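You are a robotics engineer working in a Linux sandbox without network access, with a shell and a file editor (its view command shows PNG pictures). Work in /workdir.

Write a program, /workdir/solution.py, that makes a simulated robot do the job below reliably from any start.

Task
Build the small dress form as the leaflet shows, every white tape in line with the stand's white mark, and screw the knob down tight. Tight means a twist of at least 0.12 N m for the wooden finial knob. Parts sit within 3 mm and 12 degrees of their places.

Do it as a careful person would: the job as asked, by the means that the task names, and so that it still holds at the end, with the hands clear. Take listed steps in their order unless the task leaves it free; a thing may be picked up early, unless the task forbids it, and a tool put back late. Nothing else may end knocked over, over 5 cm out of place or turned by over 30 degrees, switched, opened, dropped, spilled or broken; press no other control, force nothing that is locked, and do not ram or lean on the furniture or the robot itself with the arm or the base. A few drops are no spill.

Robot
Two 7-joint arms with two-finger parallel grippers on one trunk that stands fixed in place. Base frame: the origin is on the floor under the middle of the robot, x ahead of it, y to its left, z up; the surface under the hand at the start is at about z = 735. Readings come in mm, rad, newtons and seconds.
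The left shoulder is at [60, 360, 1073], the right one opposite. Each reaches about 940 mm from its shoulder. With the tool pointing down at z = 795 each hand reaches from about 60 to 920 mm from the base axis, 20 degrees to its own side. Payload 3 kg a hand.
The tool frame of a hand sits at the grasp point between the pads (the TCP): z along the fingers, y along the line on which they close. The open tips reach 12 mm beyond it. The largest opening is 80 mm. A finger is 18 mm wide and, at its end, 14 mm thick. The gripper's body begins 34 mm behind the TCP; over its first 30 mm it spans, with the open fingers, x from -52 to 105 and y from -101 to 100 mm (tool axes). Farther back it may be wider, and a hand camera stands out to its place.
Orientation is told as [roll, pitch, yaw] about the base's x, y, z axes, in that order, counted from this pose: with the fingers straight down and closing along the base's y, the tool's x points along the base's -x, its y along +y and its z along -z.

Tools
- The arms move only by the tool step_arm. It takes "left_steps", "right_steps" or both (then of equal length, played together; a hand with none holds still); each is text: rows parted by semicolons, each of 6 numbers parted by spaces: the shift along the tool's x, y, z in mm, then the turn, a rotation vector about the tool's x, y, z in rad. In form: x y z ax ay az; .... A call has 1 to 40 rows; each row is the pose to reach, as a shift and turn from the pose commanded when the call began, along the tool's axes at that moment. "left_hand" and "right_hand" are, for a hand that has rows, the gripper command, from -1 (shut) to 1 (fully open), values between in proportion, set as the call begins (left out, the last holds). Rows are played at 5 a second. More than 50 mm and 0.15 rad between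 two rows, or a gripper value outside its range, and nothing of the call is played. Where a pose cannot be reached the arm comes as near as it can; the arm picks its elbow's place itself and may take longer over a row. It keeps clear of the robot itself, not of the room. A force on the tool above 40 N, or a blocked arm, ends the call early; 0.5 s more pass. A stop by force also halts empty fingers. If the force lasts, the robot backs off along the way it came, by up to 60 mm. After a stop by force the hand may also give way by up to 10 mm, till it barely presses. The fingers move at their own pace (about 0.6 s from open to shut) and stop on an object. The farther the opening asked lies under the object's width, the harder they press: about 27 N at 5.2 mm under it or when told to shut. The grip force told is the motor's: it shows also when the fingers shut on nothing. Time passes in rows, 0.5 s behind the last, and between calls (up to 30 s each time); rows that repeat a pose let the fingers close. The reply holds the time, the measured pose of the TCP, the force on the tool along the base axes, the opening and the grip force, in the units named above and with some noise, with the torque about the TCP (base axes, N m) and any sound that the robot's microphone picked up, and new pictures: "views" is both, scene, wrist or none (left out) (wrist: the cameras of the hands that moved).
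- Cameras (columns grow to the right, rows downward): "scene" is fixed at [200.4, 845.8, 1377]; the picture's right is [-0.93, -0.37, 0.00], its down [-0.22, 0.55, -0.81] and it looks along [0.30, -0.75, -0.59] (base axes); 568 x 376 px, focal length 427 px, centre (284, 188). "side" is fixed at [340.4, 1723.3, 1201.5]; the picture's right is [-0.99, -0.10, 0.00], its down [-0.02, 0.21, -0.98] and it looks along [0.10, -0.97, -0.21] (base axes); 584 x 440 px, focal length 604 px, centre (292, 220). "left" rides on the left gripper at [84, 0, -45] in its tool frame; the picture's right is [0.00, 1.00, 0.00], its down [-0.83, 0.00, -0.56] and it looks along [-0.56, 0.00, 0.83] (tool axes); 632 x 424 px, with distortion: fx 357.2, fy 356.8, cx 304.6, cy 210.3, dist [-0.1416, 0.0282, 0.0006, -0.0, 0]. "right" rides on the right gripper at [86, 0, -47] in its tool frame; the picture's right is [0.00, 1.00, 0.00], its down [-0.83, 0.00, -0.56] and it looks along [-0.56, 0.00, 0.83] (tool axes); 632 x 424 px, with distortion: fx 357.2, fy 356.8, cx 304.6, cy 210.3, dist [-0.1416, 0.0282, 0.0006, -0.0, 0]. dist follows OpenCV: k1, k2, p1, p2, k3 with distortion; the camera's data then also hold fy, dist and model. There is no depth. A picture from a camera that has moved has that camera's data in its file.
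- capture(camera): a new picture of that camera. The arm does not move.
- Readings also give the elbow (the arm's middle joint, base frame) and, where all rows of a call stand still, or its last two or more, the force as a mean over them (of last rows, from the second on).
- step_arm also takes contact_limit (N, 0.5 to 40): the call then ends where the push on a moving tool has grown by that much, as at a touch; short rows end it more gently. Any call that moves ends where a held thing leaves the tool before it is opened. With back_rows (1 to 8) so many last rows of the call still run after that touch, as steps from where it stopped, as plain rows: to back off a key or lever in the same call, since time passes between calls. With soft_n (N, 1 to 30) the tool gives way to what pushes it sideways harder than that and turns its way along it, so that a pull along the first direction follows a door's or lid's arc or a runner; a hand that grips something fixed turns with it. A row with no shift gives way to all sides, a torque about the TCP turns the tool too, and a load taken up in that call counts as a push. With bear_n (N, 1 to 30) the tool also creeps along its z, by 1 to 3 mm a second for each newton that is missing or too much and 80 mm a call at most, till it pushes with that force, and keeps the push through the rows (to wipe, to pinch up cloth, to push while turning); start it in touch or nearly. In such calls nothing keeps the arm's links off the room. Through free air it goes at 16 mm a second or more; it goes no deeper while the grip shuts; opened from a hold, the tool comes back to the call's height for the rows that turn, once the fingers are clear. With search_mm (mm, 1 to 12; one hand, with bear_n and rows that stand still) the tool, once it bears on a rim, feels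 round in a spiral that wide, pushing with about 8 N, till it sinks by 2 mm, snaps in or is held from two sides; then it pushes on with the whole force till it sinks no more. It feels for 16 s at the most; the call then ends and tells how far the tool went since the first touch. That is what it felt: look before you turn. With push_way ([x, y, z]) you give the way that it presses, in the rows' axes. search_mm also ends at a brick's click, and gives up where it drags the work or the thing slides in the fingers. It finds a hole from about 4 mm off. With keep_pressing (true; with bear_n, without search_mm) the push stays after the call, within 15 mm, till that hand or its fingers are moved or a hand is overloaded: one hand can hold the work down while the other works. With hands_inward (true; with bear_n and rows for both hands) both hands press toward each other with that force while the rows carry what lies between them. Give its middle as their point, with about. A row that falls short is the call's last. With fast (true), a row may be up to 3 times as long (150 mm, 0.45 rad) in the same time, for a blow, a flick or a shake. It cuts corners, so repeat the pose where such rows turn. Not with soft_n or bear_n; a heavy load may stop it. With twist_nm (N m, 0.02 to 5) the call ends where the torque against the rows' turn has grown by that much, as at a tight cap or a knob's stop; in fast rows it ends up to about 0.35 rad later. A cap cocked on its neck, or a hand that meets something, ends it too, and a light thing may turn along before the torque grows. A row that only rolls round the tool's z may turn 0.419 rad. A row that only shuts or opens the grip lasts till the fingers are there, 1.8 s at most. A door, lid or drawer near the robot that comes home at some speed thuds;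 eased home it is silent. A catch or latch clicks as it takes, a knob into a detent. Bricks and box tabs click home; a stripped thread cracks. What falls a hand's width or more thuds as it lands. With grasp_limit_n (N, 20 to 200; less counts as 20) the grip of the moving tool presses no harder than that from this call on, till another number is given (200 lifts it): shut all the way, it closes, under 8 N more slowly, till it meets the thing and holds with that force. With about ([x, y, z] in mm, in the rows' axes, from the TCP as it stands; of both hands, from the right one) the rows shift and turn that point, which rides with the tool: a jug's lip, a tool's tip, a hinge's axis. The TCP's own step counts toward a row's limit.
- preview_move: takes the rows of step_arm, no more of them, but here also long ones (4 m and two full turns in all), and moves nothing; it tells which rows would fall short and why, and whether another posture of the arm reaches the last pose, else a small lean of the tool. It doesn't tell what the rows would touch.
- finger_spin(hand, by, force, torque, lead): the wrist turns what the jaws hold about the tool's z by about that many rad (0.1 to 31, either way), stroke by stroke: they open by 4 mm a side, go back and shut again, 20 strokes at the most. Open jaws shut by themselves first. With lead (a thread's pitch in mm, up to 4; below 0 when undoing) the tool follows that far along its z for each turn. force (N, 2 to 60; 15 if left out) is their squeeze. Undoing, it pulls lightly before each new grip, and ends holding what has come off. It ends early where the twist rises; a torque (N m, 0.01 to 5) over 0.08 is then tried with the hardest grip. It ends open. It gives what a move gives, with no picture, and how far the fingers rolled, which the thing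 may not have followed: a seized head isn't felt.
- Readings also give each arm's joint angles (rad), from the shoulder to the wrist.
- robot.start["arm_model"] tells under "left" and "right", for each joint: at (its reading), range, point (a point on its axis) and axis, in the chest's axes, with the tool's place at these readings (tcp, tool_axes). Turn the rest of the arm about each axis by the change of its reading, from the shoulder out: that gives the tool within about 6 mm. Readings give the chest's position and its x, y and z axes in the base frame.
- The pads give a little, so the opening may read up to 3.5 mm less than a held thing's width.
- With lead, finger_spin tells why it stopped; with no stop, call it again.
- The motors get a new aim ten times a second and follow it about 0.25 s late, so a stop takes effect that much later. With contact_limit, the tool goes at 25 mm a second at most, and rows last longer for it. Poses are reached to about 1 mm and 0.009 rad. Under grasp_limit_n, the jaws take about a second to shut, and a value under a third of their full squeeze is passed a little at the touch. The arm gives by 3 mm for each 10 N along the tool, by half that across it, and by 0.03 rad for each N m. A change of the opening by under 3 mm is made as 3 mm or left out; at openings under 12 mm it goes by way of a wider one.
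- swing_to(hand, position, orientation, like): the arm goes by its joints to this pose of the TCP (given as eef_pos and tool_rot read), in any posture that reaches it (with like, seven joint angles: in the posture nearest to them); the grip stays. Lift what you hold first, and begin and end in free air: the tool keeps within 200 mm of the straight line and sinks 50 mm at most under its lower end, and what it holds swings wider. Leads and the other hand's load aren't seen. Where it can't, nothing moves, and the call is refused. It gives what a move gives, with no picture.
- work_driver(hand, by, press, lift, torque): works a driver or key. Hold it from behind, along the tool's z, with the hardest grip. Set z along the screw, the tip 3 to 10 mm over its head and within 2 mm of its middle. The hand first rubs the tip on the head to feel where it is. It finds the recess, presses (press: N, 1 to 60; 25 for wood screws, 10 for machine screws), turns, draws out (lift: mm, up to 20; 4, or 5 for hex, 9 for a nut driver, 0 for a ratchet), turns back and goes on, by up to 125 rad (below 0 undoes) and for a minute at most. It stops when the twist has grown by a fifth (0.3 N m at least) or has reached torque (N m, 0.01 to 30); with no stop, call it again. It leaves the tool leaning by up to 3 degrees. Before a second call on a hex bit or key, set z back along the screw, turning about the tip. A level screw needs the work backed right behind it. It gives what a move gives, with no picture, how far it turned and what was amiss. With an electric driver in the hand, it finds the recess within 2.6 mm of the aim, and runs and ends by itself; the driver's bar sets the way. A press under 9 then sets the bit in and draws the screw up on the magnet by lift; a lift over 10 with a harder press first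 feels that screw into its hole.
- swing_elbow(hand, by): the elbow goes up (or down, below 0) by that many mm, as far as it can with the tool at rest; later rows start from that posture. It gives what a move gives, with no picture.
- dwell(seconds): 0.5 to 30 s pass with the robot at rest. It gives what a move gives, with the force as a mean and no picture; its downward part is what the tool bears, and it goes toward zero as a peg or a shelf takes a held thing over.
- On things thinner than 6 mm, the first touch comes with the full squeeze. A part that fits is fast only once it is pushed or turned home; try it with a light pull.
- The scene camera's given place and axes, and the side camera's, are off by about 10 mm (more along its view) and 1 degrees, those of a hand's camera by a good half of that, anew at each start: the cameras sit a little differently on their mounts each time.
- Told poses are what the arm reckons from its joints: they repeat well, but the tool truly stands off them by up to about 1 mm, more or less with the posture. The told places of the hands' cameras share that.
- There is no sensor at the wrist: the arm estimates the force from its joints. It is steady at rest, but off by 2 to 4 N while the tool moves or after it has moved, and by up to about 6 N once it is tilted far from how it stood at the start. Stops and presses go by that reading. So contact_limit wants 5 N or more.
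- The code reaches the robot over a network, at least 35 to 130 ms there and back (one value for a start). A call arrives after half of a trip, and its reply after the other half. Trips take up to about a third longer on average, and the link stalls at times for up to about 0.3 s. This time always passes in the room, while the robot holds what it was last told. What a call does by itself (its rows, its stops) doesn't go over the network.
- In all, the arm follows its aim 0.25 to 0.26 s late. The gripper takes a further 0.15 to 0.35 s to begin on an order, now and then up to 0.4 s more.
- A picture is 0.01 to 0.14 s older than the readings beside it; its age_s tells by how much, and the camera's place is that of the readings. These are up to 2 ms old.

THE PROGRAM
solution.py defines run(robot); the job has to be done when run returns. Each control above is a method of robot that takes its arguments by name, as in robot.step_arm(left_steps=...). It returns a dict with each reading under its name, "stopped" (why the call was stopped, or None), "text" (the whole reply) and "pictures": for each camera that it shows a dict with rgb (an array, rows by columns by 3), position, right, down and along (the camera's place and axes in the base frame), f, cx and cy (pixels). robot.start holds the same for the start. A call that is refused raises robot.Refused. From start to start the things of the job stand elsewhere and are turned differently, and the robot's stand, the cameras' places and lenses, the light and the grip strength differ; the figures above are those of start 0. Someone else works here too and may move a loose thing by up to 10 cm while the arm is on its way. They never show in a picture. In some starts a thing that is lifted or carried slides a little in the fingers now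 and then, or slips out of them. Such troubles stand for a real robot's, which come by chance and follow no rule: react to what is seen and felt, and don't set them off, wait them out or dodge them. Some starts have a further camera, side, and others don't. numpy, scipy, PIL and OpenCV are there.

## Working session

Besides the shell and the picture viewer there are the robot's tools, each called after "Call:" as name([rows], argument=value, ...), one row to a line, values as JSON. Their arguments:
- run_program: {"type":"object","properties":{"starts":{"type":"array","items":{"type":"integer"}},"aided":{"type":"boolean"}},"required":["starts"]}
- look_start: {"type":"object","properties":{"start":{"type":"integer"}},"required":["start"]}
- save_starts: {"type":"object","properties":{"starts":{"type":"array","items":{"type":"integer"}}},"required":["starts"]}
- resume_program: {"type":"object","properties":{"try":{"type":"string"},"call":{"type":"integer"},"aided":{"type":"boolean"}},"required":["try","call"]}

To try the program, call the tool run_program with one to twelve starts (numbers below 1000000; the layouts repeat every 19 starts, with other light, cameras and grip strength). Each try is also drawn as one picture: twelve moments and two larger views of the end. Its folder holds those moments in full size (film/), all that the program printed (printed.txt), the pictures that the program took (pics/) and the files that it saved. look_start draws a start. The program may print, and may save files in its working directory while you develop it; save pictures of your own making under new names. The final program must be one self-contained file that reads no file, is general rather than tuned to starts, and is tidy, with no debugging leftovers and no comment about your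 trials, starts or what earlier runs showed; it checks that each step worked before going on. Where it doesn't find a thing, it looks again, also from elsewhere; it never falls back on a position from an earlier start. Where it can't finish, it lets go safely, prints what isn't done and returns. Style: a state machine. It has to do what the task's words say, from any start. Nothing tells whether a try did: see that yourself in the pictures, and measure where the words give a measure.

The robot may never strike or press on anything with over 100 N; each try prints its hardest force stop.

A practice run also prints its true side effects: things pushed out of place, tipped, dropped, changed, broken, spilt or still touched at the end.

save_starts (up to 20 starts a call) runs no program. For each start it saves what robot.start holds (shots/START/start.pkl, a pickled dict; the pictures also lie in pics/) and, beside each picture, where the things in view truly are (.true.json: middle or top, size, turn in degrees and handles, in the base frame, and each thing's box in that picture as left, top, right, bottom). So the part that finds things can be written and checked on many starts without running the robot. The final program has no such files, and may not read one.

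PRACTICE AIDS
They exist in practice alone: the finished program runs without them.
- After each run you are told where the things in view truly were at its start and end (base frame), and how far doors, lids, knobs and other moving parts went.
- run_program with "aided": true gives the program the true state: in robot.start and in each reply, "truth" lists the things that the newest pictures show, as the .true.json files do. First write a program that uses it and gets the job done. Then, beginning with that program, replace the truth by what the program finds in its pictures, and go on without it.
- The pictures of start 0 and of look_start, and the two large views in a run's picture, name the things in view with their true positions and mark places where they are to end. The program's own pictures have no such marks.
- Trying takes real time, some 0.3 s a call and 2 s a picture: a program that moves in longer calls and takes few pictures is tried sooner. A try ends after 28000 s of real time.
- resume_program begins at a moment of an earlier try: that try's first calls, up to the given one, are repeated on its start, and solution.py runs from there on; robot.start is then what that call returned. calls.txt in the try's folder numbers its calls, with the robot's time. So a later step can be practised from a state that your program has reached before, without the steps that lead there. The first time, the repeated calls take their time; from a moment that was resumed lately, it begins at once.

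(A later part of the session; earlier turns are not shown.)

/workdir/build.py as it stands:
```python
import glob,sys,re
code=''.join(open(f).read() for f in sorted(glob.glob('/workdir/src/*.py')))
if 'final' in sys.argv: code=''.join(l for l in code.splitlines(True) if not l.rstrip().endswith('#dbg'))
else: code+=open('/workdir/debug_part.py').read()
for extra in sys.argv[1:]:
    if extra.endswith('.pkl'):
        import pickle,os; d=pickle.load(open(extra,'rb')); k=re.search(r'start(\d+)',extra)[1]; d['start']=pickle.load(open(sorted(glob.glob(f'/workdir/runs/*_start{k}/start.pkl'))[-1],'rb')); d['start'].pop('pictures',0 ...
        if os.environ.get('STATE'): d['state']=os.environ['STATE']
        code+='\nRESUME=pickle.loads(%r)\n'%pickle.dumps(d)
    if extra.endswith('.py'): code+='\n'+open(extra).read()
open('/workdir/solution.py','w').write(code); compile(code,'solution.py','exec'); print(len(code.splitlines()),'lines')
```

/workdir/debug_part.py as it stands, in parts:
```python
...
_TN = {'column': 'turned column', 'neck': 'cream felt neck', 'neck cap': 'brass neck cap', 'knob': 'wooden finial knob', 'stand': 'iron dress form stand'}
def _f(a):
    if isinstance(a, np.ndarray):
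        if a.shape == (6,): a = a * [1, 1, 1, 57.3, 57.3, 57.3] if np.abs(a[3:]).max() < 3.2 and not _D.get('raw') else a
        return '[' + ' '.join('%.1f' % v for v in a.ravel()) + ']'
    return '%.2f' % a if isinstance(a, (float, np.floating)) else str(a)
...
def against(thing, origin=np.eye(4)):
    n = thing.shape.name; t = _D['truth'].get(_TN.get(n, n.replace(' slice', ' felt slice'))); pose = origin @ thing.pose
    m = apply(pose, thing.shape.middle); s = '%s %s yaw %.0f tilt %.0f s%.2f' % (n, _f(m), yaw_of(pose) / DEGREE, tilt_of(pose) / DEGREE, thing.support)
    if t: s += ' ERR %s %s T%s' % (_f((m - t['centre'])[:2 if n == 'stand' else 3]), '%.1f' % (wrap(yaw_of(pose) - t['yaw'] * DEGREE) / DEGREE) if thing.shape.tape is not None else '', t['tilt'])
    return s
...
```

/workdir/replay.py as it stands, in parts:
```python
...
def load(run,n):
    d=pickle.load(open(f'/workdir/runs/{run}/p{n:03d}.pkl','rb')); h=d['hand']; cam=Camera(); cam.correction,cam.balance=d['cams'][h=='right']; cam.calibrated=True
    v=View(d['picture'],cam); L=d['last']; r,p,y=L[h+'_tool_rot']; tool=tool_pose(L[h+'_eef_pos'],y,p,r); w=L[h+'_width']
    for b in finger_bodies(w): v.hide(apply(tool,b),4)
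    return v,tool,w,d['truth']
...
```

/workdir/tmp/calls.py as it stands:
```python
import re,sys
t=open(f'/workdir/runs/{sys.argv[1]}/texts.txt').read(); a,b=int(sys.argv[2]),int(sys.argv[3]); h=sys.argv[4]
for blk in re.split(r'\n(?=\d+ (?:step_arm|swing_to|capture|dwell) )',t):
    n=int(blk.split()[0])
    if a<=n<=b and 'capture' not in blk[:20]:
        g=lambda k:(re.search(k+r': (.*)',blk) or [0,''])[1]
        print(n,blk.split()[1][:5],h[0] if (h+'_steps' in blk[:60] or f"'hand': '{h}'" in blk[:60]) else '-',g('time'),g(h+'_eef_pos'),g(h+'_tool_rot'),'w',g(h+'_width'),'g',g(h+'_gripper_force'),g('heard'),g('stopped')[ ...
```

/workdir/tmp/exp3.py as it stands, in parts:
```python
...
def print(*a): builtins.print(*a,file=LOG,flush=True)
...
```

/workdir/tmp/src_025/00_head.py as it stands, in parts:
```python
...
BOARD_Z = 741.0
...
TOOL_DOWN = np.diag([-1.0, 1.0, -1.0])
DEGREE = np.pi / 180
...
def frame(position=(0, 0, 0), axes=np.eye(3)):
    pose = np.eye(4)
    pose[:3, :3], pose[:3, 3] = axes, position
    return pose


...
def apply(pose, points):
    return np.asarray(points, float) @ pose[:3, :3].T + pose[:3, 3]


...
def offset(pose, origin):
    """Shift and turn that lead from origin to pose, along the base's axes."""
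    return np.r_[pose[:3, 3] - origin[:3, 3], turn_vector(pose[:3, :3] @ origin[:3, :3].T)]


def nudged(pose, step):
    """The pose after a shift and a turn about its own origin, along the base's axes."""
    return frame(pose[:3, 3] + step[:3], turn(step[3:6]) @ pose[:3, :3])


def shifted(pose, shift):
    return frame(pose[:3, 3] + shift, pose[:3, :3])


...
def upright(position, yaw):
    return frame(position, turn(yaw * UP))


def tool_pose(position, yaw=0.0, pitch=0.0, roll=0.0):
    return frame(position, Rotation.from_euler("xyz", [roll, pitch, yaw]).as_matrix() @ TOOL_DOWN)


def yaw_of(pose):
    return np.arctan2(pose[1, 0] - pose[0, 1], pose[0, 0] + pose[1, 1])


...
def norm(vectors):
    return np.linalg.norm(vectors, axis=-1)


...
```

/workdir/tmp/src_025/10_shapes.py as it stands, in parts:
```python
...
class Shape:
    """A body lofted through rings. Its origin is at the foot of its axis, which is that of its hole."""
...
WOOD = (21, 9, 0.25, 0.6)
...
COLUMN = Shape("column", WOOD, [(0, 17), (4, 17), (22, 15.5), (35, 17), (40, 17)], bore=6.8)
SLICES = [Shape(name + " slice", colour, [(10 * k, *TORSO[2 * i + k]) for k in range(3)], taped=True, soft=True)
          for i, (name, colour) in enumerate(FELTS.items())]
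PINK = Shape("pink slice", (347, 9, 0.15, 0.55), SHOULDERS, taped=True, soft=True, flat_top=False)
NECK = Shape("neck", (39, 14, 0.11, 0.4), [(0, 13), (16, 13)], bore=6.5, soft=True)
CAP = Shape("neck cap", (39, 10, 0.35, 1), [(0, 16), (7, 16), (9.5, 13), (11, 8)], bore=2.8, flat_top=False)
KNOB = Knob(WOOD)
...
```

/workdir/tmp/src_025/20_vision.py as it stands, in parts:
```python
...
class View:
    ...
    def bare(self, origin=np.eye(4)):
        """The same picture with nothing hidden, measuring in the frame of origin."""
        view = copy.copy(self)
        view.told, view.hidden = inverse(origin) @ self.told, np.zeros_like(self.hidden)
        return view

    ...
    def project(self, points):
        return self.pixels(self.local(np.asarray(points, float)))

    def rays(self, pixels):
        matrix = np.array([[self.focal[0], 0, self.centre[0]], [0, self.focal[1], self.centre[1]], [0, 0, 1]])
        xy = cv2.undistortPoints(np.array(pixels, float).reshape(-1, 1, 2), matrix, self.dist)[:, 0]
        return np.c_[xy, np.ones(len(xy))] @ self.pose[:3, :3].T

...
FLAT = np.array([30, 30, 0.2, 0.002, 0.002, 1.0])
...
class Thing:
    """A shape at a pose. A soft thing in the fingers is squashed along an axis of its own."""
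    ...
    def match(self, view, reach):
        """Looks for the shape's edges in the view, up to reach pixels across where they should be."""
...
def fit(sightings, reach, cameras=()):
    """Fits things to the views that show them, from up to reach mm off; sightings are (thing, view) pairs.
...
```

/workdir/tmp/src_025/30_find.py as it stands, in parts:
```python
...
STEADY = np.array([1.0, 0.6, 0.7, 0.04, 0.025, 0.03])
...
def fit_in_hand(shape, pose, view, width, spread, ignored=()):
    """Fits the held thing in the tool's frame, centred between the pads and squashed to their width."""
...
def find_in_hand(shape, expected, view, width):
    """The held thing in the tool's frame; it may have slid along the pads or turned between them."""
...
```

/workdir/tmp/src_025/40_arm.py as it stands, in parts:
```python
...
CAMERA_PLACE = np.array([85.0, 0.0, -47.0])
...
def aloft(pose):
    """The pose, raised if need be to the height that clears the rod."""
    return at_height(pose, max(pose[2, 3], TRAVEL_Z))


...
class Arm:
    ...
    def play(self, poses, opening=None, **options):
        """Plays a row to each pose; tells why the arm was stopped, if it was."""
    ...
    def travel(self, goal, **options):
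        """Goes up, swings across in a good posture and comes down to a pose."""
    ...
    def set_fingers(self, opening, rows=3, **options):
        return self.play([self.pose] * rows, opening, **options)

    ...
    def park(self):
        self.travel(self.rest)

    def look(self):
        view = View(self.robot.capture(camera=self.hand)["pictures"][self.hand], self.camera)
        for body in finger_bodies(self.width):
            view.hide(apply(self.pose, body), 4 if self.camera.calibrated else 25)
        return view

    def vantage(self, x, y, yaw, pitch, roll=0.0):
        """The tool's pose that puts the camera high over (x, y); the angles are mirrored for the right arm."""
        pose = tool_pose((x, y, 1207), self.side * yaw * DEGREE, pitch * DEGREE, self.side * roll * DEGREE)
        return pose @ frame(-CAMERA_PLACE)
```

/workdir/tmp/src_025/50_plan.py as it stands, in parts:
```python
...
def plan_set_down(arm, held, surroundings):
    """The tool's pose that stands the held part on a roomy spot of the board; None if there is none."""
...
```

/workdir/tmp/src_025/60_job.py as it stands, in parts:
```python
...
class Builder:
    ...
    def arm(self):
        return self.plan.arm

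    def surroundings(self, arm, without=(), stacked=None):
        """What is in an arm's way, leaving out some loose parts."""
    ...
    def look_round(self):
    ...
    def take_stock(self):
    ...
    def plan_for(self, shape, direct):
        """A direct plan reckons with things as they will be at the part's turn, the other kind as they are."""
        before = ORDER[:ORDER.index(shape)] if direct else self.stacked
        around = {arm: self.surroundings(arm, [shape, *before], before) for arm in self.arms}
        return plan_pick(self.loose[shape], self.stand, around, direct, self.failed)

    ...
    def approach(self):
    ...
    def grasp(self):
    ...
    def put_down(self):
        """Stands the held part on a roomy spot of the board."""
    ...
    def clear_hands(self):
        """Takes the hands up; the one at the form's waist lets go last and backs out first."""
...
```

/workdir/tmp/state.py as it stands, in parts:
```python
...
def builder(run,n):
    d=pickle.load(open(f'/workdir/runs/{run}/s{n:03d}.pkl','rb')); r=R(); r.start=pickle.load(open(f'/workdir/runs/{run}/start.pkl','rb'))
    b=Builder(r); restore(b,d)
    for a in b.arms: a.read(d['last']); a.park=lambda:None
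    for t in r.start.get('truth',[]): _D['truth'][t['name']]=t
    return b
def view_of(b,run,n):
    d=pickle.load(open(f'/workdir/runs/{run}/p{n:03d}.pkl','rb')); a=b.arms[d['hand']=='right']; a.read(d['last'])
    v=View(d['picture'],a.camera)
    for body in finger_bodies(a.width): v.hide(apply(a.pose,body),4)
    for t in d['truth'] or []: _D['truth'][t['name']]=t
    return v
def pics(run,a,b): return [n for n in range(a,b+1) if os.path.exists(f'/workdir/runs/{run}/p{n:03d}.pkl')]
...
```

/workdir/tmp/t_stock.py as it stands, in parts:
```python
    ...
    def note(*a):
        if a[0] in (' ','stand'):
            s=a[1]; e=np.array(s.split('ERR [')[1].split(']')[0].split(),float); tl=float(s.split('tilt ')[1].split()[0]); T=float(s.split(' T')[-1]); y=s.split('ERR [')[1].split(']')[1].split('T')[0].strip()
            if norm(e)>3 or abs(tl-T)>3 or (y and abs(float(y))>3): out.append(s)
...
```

```bash
cd /workdir/tmp && cat > t4.py <<'E'
import state
from state import *
cases=[]
for run in sorted(os.listdir('/workdir/runs')):
    if run[:3] not in('023','025') or not os.path.exists(f'/workdir/runs/{run}/log.txt'): continue
    L=[l for l in open(f'/workdir/runs/{run}/log.txt') if 'between' in l and '_neck.jpg' in l]
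    if L:
        n=int(L[-1].split()[0]); b=builder(run,n-1); v=view_of(b,run,n); cases.append((run,b.loose[NECK].pose,v.bare()))
        o=[]
        for a in b.arms:
            C=frame(CAMERA_PLACE*[1,1,1],np.array([[0,1,0],[-.83,0,-.56],[-.56,0,.83]]).T)
            w=v.bare(b.arm.pose); w.camera=a.camera; ray=w.rays([[v.centre[0],423]])[0]; eye=w.pose[:3,3]; o.append('%5.1f %s'%(eye[2]-eye[0]*ray[2]/ray[0],_f(offset(a.camera.correction,np.eye(4)))))
        print(run,*o)
pickle.dump([(r,p) for r,p,v in cases],open('/workdir/tmp/neckcases.pkl','wb'))
W=np.zeros((3*330,5*320,3),np.uint8)
for i,(run,pose,v) in enumerate(cases[:15]):
    c=v.project([apply(pose,[0,0,8])])[0]; M=np.array([[2.6,0,160-2.6*c[0]],[0,2.6,165-2.6*c[1]]]); im=cv2.warpAffine(v.rgb,M,(320,330),flags=cv2.INTER_CUBIC)
    im=np.clip(im*(170/np.percentile(im,97)),0,255).astype(np.uint8)
    W[i//5*330:][:330,i%5*320:][:,:320]=im[::-1,::-1]
cv2.imwrite('/workdir/tmp/a.png',W[...,::-1])
E
python t4.py
```

```text
Traceback (most recent call last):
  File "/workdir/tmp/t4.py", line 12, in <module>
    w=v.bare(b.arm.pose); w.camera=a.camera; ray=w.rays([[v.centre[0],423]])[0]; eye=w.pose[:3,3]; o.append('%5.1f %s'%(eye[2]-eye[0]*ray[2]/ray[0],_f(offset(a.camera.correction,np.eye(4)))))
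                                                                                                                                                    ^^
NameError: name '_f' is not defined
```

View /workdir/tmp/a.png

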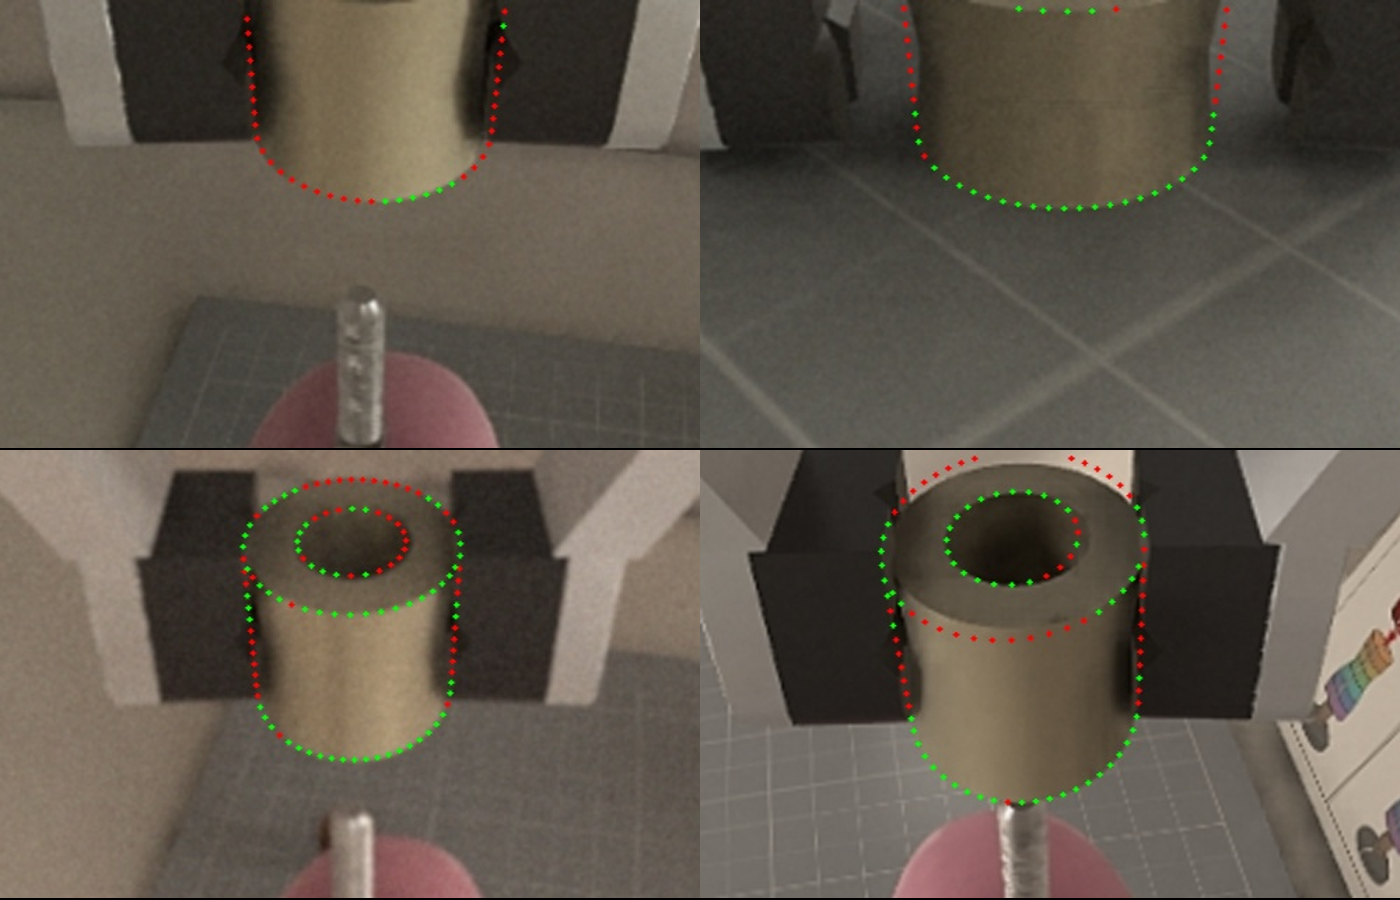

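```bash
cd /workdir/tmp && sed -i 's/,_f(offset/,state._f(offset/' t4.py && python t4.py
```

```text
023_start1  -7.4 [0.9 4.1 11.3 -0.2 0.2 -0.2] -10.6 [-0.2 0.9 1.8 -0.5 0.1 -0.0]
023_start10  -4.7 [-6.2 -6.9 -2.4 -0.0 0.2 -0.4] -12.6 [2.0 2.2 -1.9 0.1 0.3 0.6]
023_start11 -11.0 [-0.1 4.3 4.0 0.1 0.3 0.2] -17.7 [-2.9 7.4 -1.3 -0.3 0.4 0.3]
023_start13  -5.3 [4.6 -4.1 1.9 -0.1 0.1 0.2] -12.8 [0.0 -6.3 -14.5 -0.1 -0.4 0.1]
023_start3 -25.6 [4.3 7.7 -13.9 -0.3 -0.0 0.5]  -8.7 [2.7 -4.6 -6.5 0.4 -0.4 0.6]
023_start6 -12.5 [1.3 0.2 -3.5 -0.4 0.2 -0.1] -13.7 [6.6 0.2 -4.7 -0.6 0.1 -0.4]
023_start8 -22.3 [-3.3 6.7 -11.6 0.2 -0.4 -0.2] -16.4 [-2.6 2.1 -9.0 0.2 -0.5 0.1]
025_start0 -12.2 [-2.3 -6.9 -16.3 -0.4 -0.1 0.3]  -7.8 [0.6 -1.5 -1.6 0.1 -0.2 -0.0]
025_start12 -14.4 [1.0 -2.4 -9.5 -0.9 -0.3 0.1]  -8.2 [2.4 1.5 4.5 -0.0 0.6 0.1]
025_start14   3.1 [2.1 -5.4 13.3 -0.2 -0.4 0.1] -11.9 [5.5 2.1 -1.5 0.2 0.5 -0.1]
025_start2 -10.5 [-1.2 -3.3 -5.9 -0.3 0.5 -0.1]  -4.8 [4.1 5.4 14.6 0.8 -0.3 0.1]
025_start4 -14.3 [2.9 2.1 -4.8 -0.0 0.0 0.3]  -4.9 [2.6 -1.8 5.0 0.1 0.2 -0.2]
025_start5  -6.6 [0.7 -0.8 4.1 -0.2 -0.0 -0.1]  -7.1 [3.5 2.8 8.1 0.1 0.0 0.2]
025_start7 -15.1 [-2.4 3.0 -3.6 -0.3 -0.2 0.2] -15.7 [-0.8 6.0 0.6 -0.4 0.4 0.3]
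025_start9  -4.1 [-6.2 -2.7 6.3 0.2 -0.0 -0.1]  -9.6 [-1.8 5.1 9.7 -0.1 -0.1 0.5]
```

View /workdir/tmp/a.png

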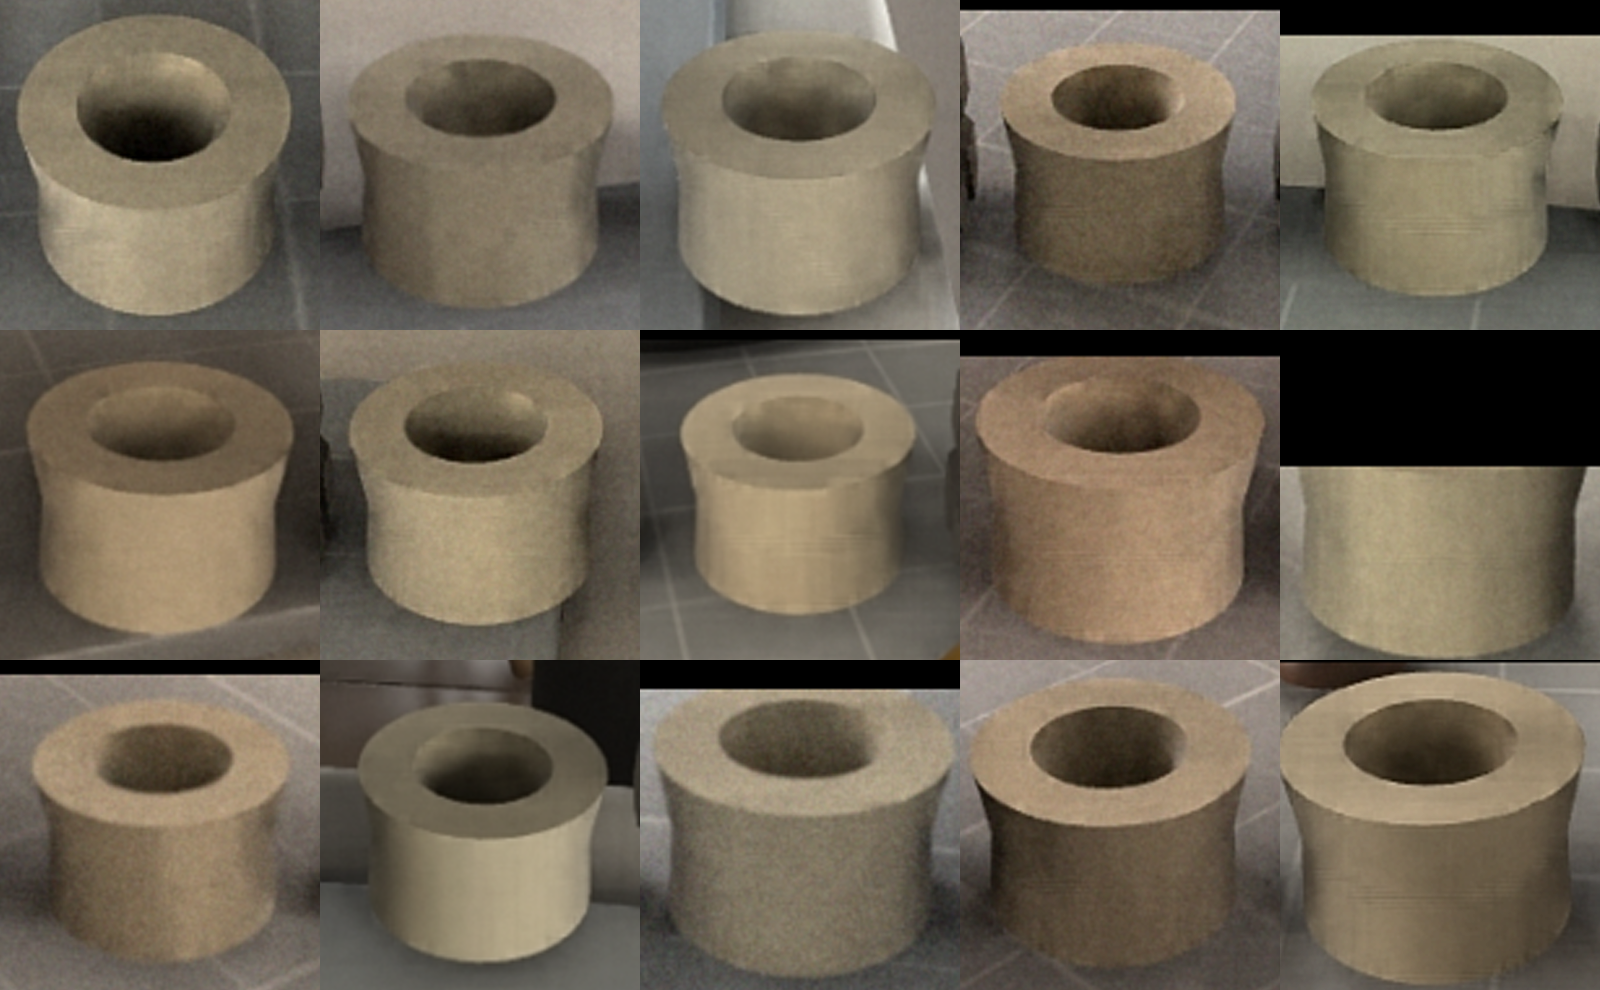

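```bash
cd /workdir/tmp && cat > t4.py <<'E'
import state
from state import *
from scipy.optimize import minimize
cases=[]
for run in sorted(os.listdir('/workdir/runs')):
    if run[:3] not in('023','025') or not os.path.exists(f'/workdir/runs/{run}/log.txt'): continue
    L=[l for l in open(f'/workdir/runs/{run}/log.txt') if 'between' in l and '_neck.jpg' in l]
    if L:
        n=int(L[-1].split()[0]); b=builder(run,n-1); v=view_of(b,run,n); cases.append((run,b.loose[NECK].pose,v.bare()))
def score(r0,r1,h,bore):
    sh=Shape('neck',NECK.colour,[(0,r0),(8,11.5),(h,r1)],bore=bore,soft=True); S=[]
    for run,pose,v in cases:
        t=Thing(sh,pose,np.array([5,5,1,.02,.02,.1])); fit([(t,v)],3); S.append(t.support)
    return np.mean(S),np.round(S,2)
for r0 in (13,13.3):
  for r1 in (12.4,12.7,13):
    for bore in (6.7,7,7.3): print(r0,r1,bore,*score(r0,r1,16,bore))
E
python t4.py | sort -k4 -r | head -6
```

```text
13 13 7.3 0.8511549527172938 [0.86 0.8  0.76 0.82 0.79 0.86 0.69 0.97 0.83 0.95 0.9  0.91 0.89 0.81
13.3 13 7.3 0.8463274067024276 [0.86 0.79 0.76 0.83 0.79 0.86 0.69 0.96 0.82 0.92 0.91 0.91 0.88 0.79
13 12.7 7.3 0.8360490128801462 [0.85 0.79 0.75 0.81 0.79 0.85 0.65 0.96 0.82 0.95 0.88 0.9  0.84 0.77
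13 13 7 0.8303966385055086 [0.83 0.77 0.72 0.83 0.74 0.83 0.65 0.95 0.82 0.95 0.91 0.92 0.87 0.8
13 12.7 7 0.8226810422332196 [0.84 0.77 0.73 0.83 0.75 0.83 0.54 0.95 0.8  0.95 0.9  0.91 0.85 0.79
13.3 13 7 0.8146227851840542 [0.82 0.76 0.69 0.83 0.71 0.82 0.64 0.94 0.8  0.92 0.91 0.9  0.86 0.77
```

```bash
cd /workdir && sed -i 's/\[(0, 13), (16, 13)\], bore=6.5, soft=True/[(0, 13), (8, 12), (16, 13)], bore=7.3, soft=True/' src/10_shapes.py && cd tmp && cat > t_held.py <<'E'
import state
from state import *
import re
want=sys.argv[1].split(','); rows=[]
for run in sorted(os.listdir('/workdir/runs')):
    if not re.match(sys.argv[2],run) or not os.path.exists(f'/workdir/runs/{run}/log.txt'): continue
    last=None;cnt=Counter()
    for l in open(f'/workdir/runs/{run}/log.txt'):
        w=l.split()
        if len(w)==4 and w[3] in('ALIGN','SET_ASIDE'): last=int(w[0]),w[3]
        elif len(w)>4 and w[3]=='held' and last:
            nm=l.split(' held ')[1].split(' [')[0]
            if (nm in want or want==['all']) and cnt[nm]<3:
                cnt[nm]+=1
                b=builder(run,last[0]); v=view_of(b,run,int(w[0])); loc=v.bare(b.arm.pose)
                t=find_in_hand(b.held.shape,b.held.pose,loc,b.arm.width)
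                wrong=max(fit_in_hand(b.held.shape,shifted(t.pose,d),v.bare(b.arm.pose),b.arm.width,STEADY).support for d in ([8,0,0],[-8,0,0],[0,0,7]))
                s=against(t,b.arm.pose); print(run,w[0],last[1][:2],nm,'s%.2f wrong %.2f'%(t.support,wrong),s.split('ERR')[-1] if 'ERR' in s else '','tilt',s.split('tilt ')[1].split()[0])
            last=None
E
python t_held.py neck '02[35]'
```

```text
023_start1 312 AL neck s0.86 wrong 0.19  [-0.2 -0.0 -0.1]  T0 tilt 1
023_start10 301 AL neck s0.81 wrong 0.16  [0.4 1.1 0.4]  T1 tilt 0
023_start11 225 AL neck s0.79 wrong 0.14  [0.1 0.2 -0.3]  T1 tilt 1
023_start13 295 AL neck s0.85 wrong 0.19  [0.1 0.5 0.6]  T1 tilt 1
023_start3 313 AL neck s0.89 wrong 0.13  [0.5 0.3 0.0]  T0 tilt 0
023_start6 282 AL neck s0.77 wrong 0.22  [0.2 -0.6 0.6]  T1 tilt 1
023_start8 262 AL neck s0.84 wrong 0.19  [0.2 0.6 -0.3]  T1 tilt 1
025_start0 251 AL neck s0.63 wrong 0.13  [0.9 -0.4 -0.4]  T2 tilt 2
025_start12 249 AL neck s0.86 wrong 0.14  [-0.8 1.6 0.8]  T0 tilt 0
025_start14 290 AL neck s0.41 wrong 0.04  [-0.6 -0.4 -0.8]  T0 tilt 0
025_start14 291 SE neck s0.41 wrong 0.07  [-0.6 0.5 -0.7]  T0 tilt 0
025_start14 311 AL neck s0.41 wrong 0.05  [0.0 -0.1 -0.5]  T1 tilt 0
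025_start2 60 SE neck s0.67 wrong 0.20  [0.9 0.3 0.3]  T26 tilt 27
025_start2 84 SE neck s0.58 wrong 0.24  [-0.5 1.8 0.7]  T29 tilt 28
025_start2 340 AL neck s0.74 wrong 0.16  [0.7 0.4 -0.2]  T0 tilt 1
025_start4 222 AL neck s0.71 wrong 0.13  [0.2 1.2 0.2]  T1 tilt 1
025_start5 258 AL neck s0.77 wrong 0.14  [-0.5 0.0 0.6]  T0 tilt 1
025_start7 276 AL neck s0.75 wrong 0.26  [0.2 2.5 0.7]  T0 tilt 0
025_start9 291 AL neck s0.83 wrong 0.15  [-0.2 1.5 0.2]  T0 tilt 0
```

```bash
cd /workdir && grep -m1 "PLAN_NEXT" runs/025_start12/log.txt; grep -m1 -A3 "PLAN_NEXT" runs/025_start0/log.txt; python - <<'E'
import pickle
d=pickle.load(open('/workdir/runs/025_start0/p005.pkl','rb')); print(d['truth'][1])
E
cat > tmp/x_drop.py <<'E'
def experiment(b):
    def true(shape):
        n = shape.name; return _D['truth'][_TN.get(n, n.replace(' slice', ' felt slice'))]
    rng = np.random.default_rng(1)
    for rnd in range(2):
      for shape in [COLUMN, KNOB, CAP, NECK, SLICES[3], PINK, SLICES[6], SLICES[0], SLICES[2]]:
        if shape not in b.loose: continue
        b.plan = b.plan_for(shape, False)
        if not b.plan: continue
        try:
            b.approach(); b.grasp(); arm = b.arm
            pose = plan_set_down(arm, b.held, b.surroundings(arm))
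            if pose is None: b.put_down(); continue
            a = rng.uniform(0, 6.3); d = np.array([np.cos(a) * .4, np.sin(a), 0]); d /= norm(d)
            arm.travel(shifted(aloft(pose), -140 * d))
            p0 = arm.pose
            arm.play([nudged(p0, np.r_[45 * k * d, 0, 0, .1 * k]) for k in range(1, 6)], 80); b.held = None
            arm.travel(arm.vantage(pose[0, 3] - 30, pose[1, 3], -80, 24)) if False else None
            arm.travel(tool_pose(pose[:3, 3] + [0, 0, 380], yaw_of(pose @ frame(axes=TOOL_DOWN)), 24 * DEGREE)); v = arm.look(); t = true(shape)
            print(shape.name, 'aim', _f(pose[:2, 3]), 'lands', t['centre'], 'tilt', t['tilt'], t['foot_top_z'])
            if t['tilt'] < 3:
                P = upright([*t['centre'][:2], BOARD_Z], t['yaw'] * DEGREE); b.loose[shape] = Thing(shape, shifted(P, -P[:3, :3] @ (shape.middle * [1, 1, 0])), FLAT)
            else:
                dummy = Shape('x', WOOD, [(0, shape.size[0] / 2), (35, shape.size[0] / 2)]); b.loose[dummy] = Thing(dummy, upright([*t['centre'][:2], BOARD_Z], 0))
            arm.park()
        except Setback as e:
            print('SETBACK', shape.name, e); b.held = None; b.arm.set_fingers(80); b.clear_hands(); b.arm.park()
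    b.views, b.round = [], 0; note('FINAL'); b.look_round(); b.look_round()
E
python build.py runs/025_start0/s050.pkl tmp/x_drop.py
```

```text
 49   93  223 PLAN_NEXT
 49   93  219 PLAN_NEXT
 49   93  231 plan right column True 46.00 [304.7 66.7 772.0 0.0 0.0 -13.9]
 49   93  231 APPROACH
 50  128  243 swing 0.11 [0.0 -0.1 -0.2 -0.0 -0.0 -0.0]Traceback (most recent call last):
  File "<stdin>", line 2, in <module>
FileNotFoundError: [Errno 2] No such file or directory: '/workdir/runs/025_start0/p005.pkl'
Traceback (most recent call last):
  File "/workdir/build.py", line 7, in <module>
    import pickle,os; d=pickle.load(open(extra,'rb')); k=re.search(r'start(\d+)',extra)[1]; d['start']=pickle.load(open(sorted(glob.glob(f'/workdir/runs/*_start{k}/start.pkl'))[-1],'rb')); d['start'].pop('pictures',0)
                                    ~~~~^^^^^^^^^^^^
FileNotFoundError: [Errno 2] No such file or directory: 'runs/025_start0/s050.pkl'
```

```bash
cd /workdir && python - <<'E'
import pickle,glob
d=pickle.load(open(sorted(glob.glob('/workdir/runs/025_start0/p0*.pkl'))[1],'rb')); print(d['truth'][1])
E
python build.py runs/025_start0/s049.pkl tmp/x_drop.py
```

```text
{'name': 'turned column', 'centre': [304.0, 66.0, 761.0], 'size': [34.0, 34.0, 40.0], 'yaw': 7.0, 'tilt': 0, 'foot_top_z': [741.0, 781.0]}
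1773 lines
```

Call:
resume_program(try="025_start0", call=49, aided=true)

```text
start 0: the program ran to its end; ended at 546 s after 256 calls; force stops 0; side effects: df finial on the floor; picture: runs/026_start0/film.png
truly, at the start (base frame, mm): iron dress form stand middle [506.0, 8.0, 869.0], turned 112.0 degrees; turned column middle [304.0, 66.0, 761.0], turned 7.0 degrees; purple felt slice middle [539.0, -356.0, 751.0], turned 49.0 degrees; blue felt slice middle [514.0, 455.0, 751.0], turned 132.0 degrees; teal felt slice middle [352.0, -81.0, 751.0], turned -143.0 degrees; green felt slice middle [566.0, 321.0, 751.0], turned 99.0 degrees; yellow felt slice middle [349.0, -325.0, 751.0], turned 66.0 degrees; orange felt slice middle [487.0, 231.0, 751.0], turned 9.0 degrees; red felt slice middle [361.0, 323.0, 751.0], turned -137.0 degrees; pink felt slice middle [626.0, -179.0, 752.0], turned -137.0 degrees; cream felt neck middle [504.0, 118.0, 749.0], turned -4.0 degrees; brass neck cap middle [487.0, 162.0, 746.0], turned -101.0 degrees; wooden finial knob middle [449.0, -110.0, 756.0], turned -5.0 degrees; dress form project board middle [482.0, 45.0, 738.0], turned -89.0 degrees; dress form leaflet middle [870.0, 186.0, 868.0], turned -105.0 degrees
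truly, at the end (base frame, mm): iron dress form stand middle [506.0, 8.0, 869.0], turned 112.0 degrees; turned column middle [641.0, 400.0, 761.0], turned -163.0 degrees; purple felt slice middle [594.0, -440.0, 745.0], turned 83.0 degrees; blue felt slice middle [514.0, 455.0, 751.0], turned 132.0 degrees; teal felt slice middle [382.0, -128.0, 751.0], turned -65.0 degrees; green felt slice middle [588.0, 238.0, 751.0], turned 103.0 degrees; yellow felt slice middle [349.0, -325.0, 751.0], turned 66.0 degrees; orange felt slice middle [487.0, 231.0, 751.0], turned 9.0 degrees; red felt slice middle [567.0, 417.0, 761.0], turned 80.0 degrees; pink felt slice middle [585.0, -102.0, 752.0], turned -135.0 degrees; cream felt neck middle [642.0, 397.0, 789.0], turned -117.0 degrees; brass neck cap middle [387.0, 463.0, 746.0], turned -13.0 degrees; wooden finial knob middle [98.0, 376.0, 14.0], turned 37.0 degrees
column aim [360.7 143.0] lands [395.0, 154.0, 761.0] tilt 0 [741.0, 781.0]
knob aim [487.4 -194.5] lands [466.0, -177.0, 756.0] tilt 0 [741.0, 772.0]
neck cap aim [600.3 167.2] lands [572.0, 80.0, 746.0] tilt 0 [741.0, 752.0]
neck aim [599.9 186.6] lands [575.0, 205.0, 749.0] tilt 0 [741.0, 757.0]
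green slice aim [598.3 326.9] lands [614.0, 250.0, 751.0] tilt 0 [741.0, 761.0]
SETBACK pink slice it isn't where it was
red slice aim [366.4 61.9] lands [393.0, 32.0, 751.0] tilt 0 [741.0, 761.0]
purple slice aim [577.3 -333.9] lands [568.0, -290.0, 751.0] tilt 0 [741.0, 761.0]
teal slice aim [367.4 -117.1] lands [392.0, -160.0, 751.0] tilt 0 [741.0, 761.0]
column aim [596.8 366.5] lands [641.0, 400.0, 761.0] tilt 0 [741.0, 781.0]
knob aim [359.6 181.9] lands [99.0, 376.0, 14.0] tilt 69 [-8.0, 36.0]
neck cap aim [385.6 423.8] lands [387.0, 463.0, 746.0] tilt 0 [741.0, 752.0]
neck aim [566.9 345.8] lands [642.0, 397.0, 789.0] tilt 0 [781.0, 797.0]
green slice aim [567.9 326.6] lands [588.0, 238.0, 751.0] tilt 0 [741.0, 761.0]
SETBACK pink slice it isn't where it was
red slice aim [572.8 345.2] lands [567.0, 417.0, 761.0] tilt 23 [737.0, 785.0]
purple slice aim [577.1 -334.3] lands [594.0, -440.0, 745.0] tilt 0 [735.0, 755.0]
teal slice aim [366.6 -116.9] lands [382.0, -128.0, 751.0] tilt 0 [741.0, 761.0]
```

```bash
cd /workdir/tmp && grep -n FINAL ../runs/026_start0/log.txt; cat > t5.py <<'E'
import state
from state import *
import shutil
shutil.copy('/workdir/runs/025_start0/start.pkl','/workdir/runs/026_start0/start.pkl')
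b=builder('025_start0',49); n=int([l for l in open('/workdir/runs/026_start0/log.txt') if 'FINAL' in l][0].split()[0])
ks=pics('026_start0',n,999); print(ks)
b.views=[view_of(b,'026_start0',k) for k in ks[:8]]; b.round=1
print(b.take_stock())
W=np.vstack([np.hstack([v.rgb[::-1,::-1] for v in b.views[i:i+2]]) for i in (0,2)]); cv2.imwrite('/workdir/tmp/a.png',W[...,::-1])
E
python t5.py | cut -c1-130
```

```text
135:269  491  310 FINAL
[271, 273, 275, 277, 280, 282, 284, 286, 289, 291, 293, 295, 298, 300, 302, 304]
stand stand [506.0 7.7 749.8] yaw 111 tilt 0 s0.78 ERR [0.0 -0.3] -1.3 T0
seat column [0.1 0.1 0.3 -0.1 0.1 -0.1] merit 0.01 k000_column.jpg
  pink slice [583.9 -103.8 752.0] yaw -135 tilt 0 s0.99 ERR [-1.1 -1.8 -0.0] 0.5 T0
  green slice [588.5 238.4 751.0] yaw 104 tilt 0 s0.97 ERR [0.5 0.4 -0.0] 0.8 T0
  teal slice [380.6 -129.7 751.0] yaw -65 tilt 0 s0.97 ERR [-1.4 -1.7 0.0] -0.3 T0
  orange slice [487.5 231.1 751.0] yaw 9 tilt 0 s0.98 ERR [0.5 0.1 -0.0] 0.2 T0
  neck cap [386.9 463.9 746.5] yaw -4 tilt 0 s0.92 ERR [-0.1 0.9 0.5]  T0
  yellow slice [347.4 -326.0 751.0] yaw 66 tilt 0 s0.95 ERR [-1.6 -1.0 0.0] -0.0 T0
  blue slice [515.0 455.6 751.0] yaw 132 tilt 0 s0.86 ERR [1.0 0.6 -0.0] 0.5 T0
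  purple slice [592.6 -442.0 743.6] yaw 83 tilt 2 s0.92 ERR [-1.4 -2.0 -1.4] -0.2 T0
  red slice [567.4 417.7 760.7] yaw 81 tilt 21 s0.92 ERR [0.4 0.7 -0.3] 1.2 T23
  neck [658.8 424.3 749.0] yaw -18 tilt 0 s0.21 ERR [16.8 27.3 -40.0]  T0
  knob [635.2 395.9 756.5] yaw -10 tilt 0 s0.45 ERR [537.2 19.9 742.5]  T68
State.LOOK_ROUND
```

```bash
cd /workdir/runs && for s in 7 9; do echo == $s; grep -n " hold " 025_start$s/log.txt | cut -c1-120; awk '/RELEASE/{c++} c==1' 025_start$s/log.txt | head -6 | cut -c1-250; done; n=$(grep -m1 RELEASE 025_start7/log.txt | awk '{print $1}'); cd ..; python tmp/calls.py 025_start7 $n $((n+5)) left | cut -c1-220;  python tmp/calls.py 025_start7 $n $((n+5)) right | cut -c1-220; echo; grep -B3 -A1 -n "RECOVER" runs/025_start2/log.txt | cut -c1-200
```

```text
== 7
348:321  563  637 hold left [0.0 -1.0 -0.0] [0.0 1.0 -0.0]
407:478  890 1737 hold right [0.0 1.0 -0.0] [-0.0 -1.0 -0.0]
452  844 1701 RELEASE
456  851 1709    ! step_arm stopped in row 8 (right hand): the force on the tool passed its limit at 40 N (the readings are from after the stop) (hand on the other arm); the commanded pose is now the measured one []
456  851 1709 RECOVER
458  854 1711 LOOK_ROUND
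459  858 1713 swing 0.01 [-0.3 0.4 0.0 -0.2 0.0 -0.1]
460  861 1714 swing 0.04 [0.5 0.9 0.2 0.0 0.0 0.2]
== 9
336:336  609  641 hold left [0.0 -1.0 -0.0] [1.0 -0.0 -0.0]
388:470  883 1458 hold right [0.0 1.0 -0.0] [-1.0 0.0 -0.0]
443  837 1418 RELEASE
448  844 1429 RECOVER
450  847 1431 LOOK_ROUND
451  852 1433 swing 0.01 [0.5 0.2 -0.1 -0.2 -0.1 -0.0]
452  854 1435 swing 0.02 [1.0 1.1 -0.2 0.0 0.0 0.2]
453  858 1437 swing 0.14 [0.3 0.1 -0.1 -0.1 0.0 -0.1]
452 step_ - 843.8 [611.9, -20.3, 868.6] [-0.257, 1.557, 1.316] w 50.2 g 41.8  
453 step_ - 844.8 [611.9, -20.3, 868.6] [-0.26, 1.557, 1.312] w 50.2 g 41.5  
454 step_ l 846.8 [611.9, -20.3, 868.6] [-0.255, 1.557, 1.318] w 79.9 g 0.0  
455 step_ l 848.8 [611.6, 69.9, 869.4] [-0.244, 1.557, 1.328] w 79.9 g 0.1  
456 step_ l 850.9 [611.6, 70.5, 1118.0] [0.087, 1.552, 1.663] w 79.9 g 0.0  
457 step_ l 852.1 [611.9, 70.4, 1117.4] [0.206, 1.55, 1.782] w 79.9 g 0.0  
452 step_ r 843.8 [612.9, -26.7, 1008.3] [0.005, 0.002, 2.751] w 38.9 g 0.0  
453 step_ r 844.8 [613.1, -26.8, 1090.4] [0.004, 0.003, 2.751] w 38.9 g 0.0  
454 step_ - 846.8 [613.1, -26.7, 1090.1] [0.004, 0.002, 2.751] w 38.9 g 0.1  
455 step_ - 848.8 [613.0, -26.8, 1090.1] [0.004, 0.002, 2.751] w 38.9 g 0.1  
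456 step_ - 850.9 [613.4, -26.0, 1091.1] [-0.007, 0.004, 2.752] w 38.9 g 0.1  
457 step_ - 852.1 [613.3, -26.5, 1090.9] [0.002, 0.002, 2.751] w 38.9 g 0.1  

50- 58  138  229 width 19.20 [-0.6 -4.3 1.3]
51- 59  141  232 SET_ASIDE
52- 60  141  233 held neck [290.1 -368.5 1083.8] yaw 173 tilt 28 s0.43 ERR [-1.9 0.5 2.8]  T26 slid [-2.8 -0.1 -0.4 0.3 -2.7 -0.2] 19.20 k060_neck.jpg
53: 60  141  233 RECOVER
54- 62  145  236 LOOK_ROUND
--
279-270  508  553 swing 0.14 [-0.2 -0.0 0.1 -0.1 -0.2 -0.1]
280-272  509  555 held pink slice [517.6 -58.2 1026.7] yaw -92 tilt 1 s0.86 ERR [-0.4 0.8 -0.3] -0.9 T3 slid [-0.8 0.9 -0.7 -0.1 1.3 1.7] 32.80 k272_pinkslice.jpg
281-272  509  555 stand stand [518.6 -59.7 750.0] yaw -91 tilt 0 s0.68 ERR [-1.4 0.3] -0.6 T0 mark 0.29 k272_stand.jpg
282:272  509  555 RECOVER
283-275  514  558 LOOK_ROUND
--
301-295  550  597 swing 0.14 [-0.3 -0.2 -0.6 0.0 -0.2 -0.2]
302-297  552  599 held pink slice [518.8 -59.7 1025.8] yaw -92 tilt 4 s0.73 ERR [-0.2 0.3 -1.2] -2.7 T3 slid [0.8 -0.4 0.5 -1.8 3.2 1.3] 32.50 k297_pinkslice.jpg
303-297  552  599 stand stand [519.6 -59.8 750.0] yaw -90 tilt 0 s0.63 ERR [-0.4 0.2] -0.3 T0 mark 0.16 k297_stand.jpg
304:297  552  599 RECOVER
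305-300  556  602 LOOK_ROUND
```

```bash
cd /workdir && cat > tmp/t6.py <<'E'
import pickle,glob,sys,numpy as np
for run in sys.argv[1:]:
    print(run,[l.split()[0] for l in open(f'runs/{run}/log.txt') if 'STEADY' in l or 'RELEASE' in l or 'TIGHTEN' in l],[l[14:].strip() for l in open(f'runs/{run}/log.txt') if ' waist ' in l or ' hold ' in l]); last=None
    for f in sorted(glob.glob(f'runs/{run}/p*.pkl'))[-14:]:
        T={t['name'].split()[0]:t for t in pickle.load(open(f,'rb'))['truth']}
        if 'iron' not in T: continue
        s=T['iron']; y=np.radians(s['yaw']); Rm=np.array([[np.cos(y),np.sin(y)],[-np.sin(y),np.cos(y)]])
        o=' '.join('%s%s'%(k[:3],(Rm@(np.array(T[k]['centre'][:2])-s['centre'][:2])).round().astype(int)) for k in('purple','blue','teal','green','yellow','orange') if k in T)+' gsize %s tilt %s %s'%(T.get('green',{}).get('size'),T.get('green',{}).get('tilt'),s['tilt'])
        if o!=last: print('  ',f[-7:-4],s['centre'][:2],s['yaw'],o)
        last=o
E
python tmp/t6.py 025_start4 025_start0
```

```text
025_start4 ['265', '323', '372'] ['hold left [-0.2 -1.0 -0.0] [-1.0 0.0 -0.0]', 'waist 29.20 [2.2 0.4 1.6] [-3.0 9.0 25.0]']
   240 [474.0, -13.0] 81.0 pur[1 2] blu[0 1] tea[0 1] gre[0 0] yel[ 0 -3] ora[ 0 -5] gsize [64.0, 43.0, 20.0] tilt 0 0
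   276 [473.0, -13.0] 81.0 pur[1 1] blu[0 1] tea[1 1] gre[0 4] yel[ 0 -3] ora[ 1 -5] gsize [64.0, 43.0, 20.0] tilt 1 0
   325 [473.0, -12.0] 80.0 pur[0 2] blu[0 2] tea[0 1] gre[-1  5] yel[ 0 -3] ora[ 0 -4] gsize [64.0, 43.0, 20.0] tilt 1 0
   377 [473.0, -12.0] 80.0 pur[0 1] blu[0 1] tea[-1  0] gre[-1  3] yel[ 0 -4] ora[ 0 -5] gsize [64.0, 43.0, 20.0] tilt 1 0
025_start0 ['296', '354', '403'] ['hold right [-0.4 0.9 -0.0] [1.0 -0.0 -0.0]', 'waist 29.60 [-1.4 0.9 -0.6] [-24.0 -7.0 -62.0]']
   272 [506.0, 8.0] 112.0 pur[-1  1] blu[0 2] tea[-1  1] gre[-1  0] yel[ 0 -3] ora[-1 -4] gsize [64.0, 43.0, 20.0] tilt 0 0
   292 [506.0, 8.0] 112.0 pur[0 2] blu[0 2] tea[-1  1] gre[-1  0] yel[ 0 -3] ora[-1 -4] gsize [64.0, 43.0, 20.0] tilt 0 0
   295 [506.0, 8.0] 112.0 pur[-1  1] blu[0 2] tea[-1  1] gre[-1  0] yel[ 0 -3] ora[-1 -4] gsize [64.0, 43.0, 20.0] tilt 0 0
   307 [506.0, 7.0] 112.0 pur[1 2] blu[1 2] tea[0 1] gre[1 2] yel[ 0 -3] ora[ 0 -4] gsize [64.0, 43.0, 20.0] tilt 0 0
   309 [505.0, 7.0] 112.0 pur[0 1] blu[0 1] tea[0 1] gre[0 1] yel[-1 -4] ora[ 0 -5] gsize [64.0, 43.0, 20.0] tilt 0 0
   356 [505.0, 7.0] 111.0 pur[0 1] blu[1 2] tea[0 1] gre[0 1] yel[ 0 -3] ora[ 0 -4] gsize [64.0, 43.0, 20.0] tilt 0 0
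   408 [505.0, 7.0] 111.0 pur[0 1] blu[0 1] tea[0 0] gre[0 1] yel[ 0 -3] ora[ 0 -5] gsize [64.0, 43.0, 20.0] tilt 0 0
```

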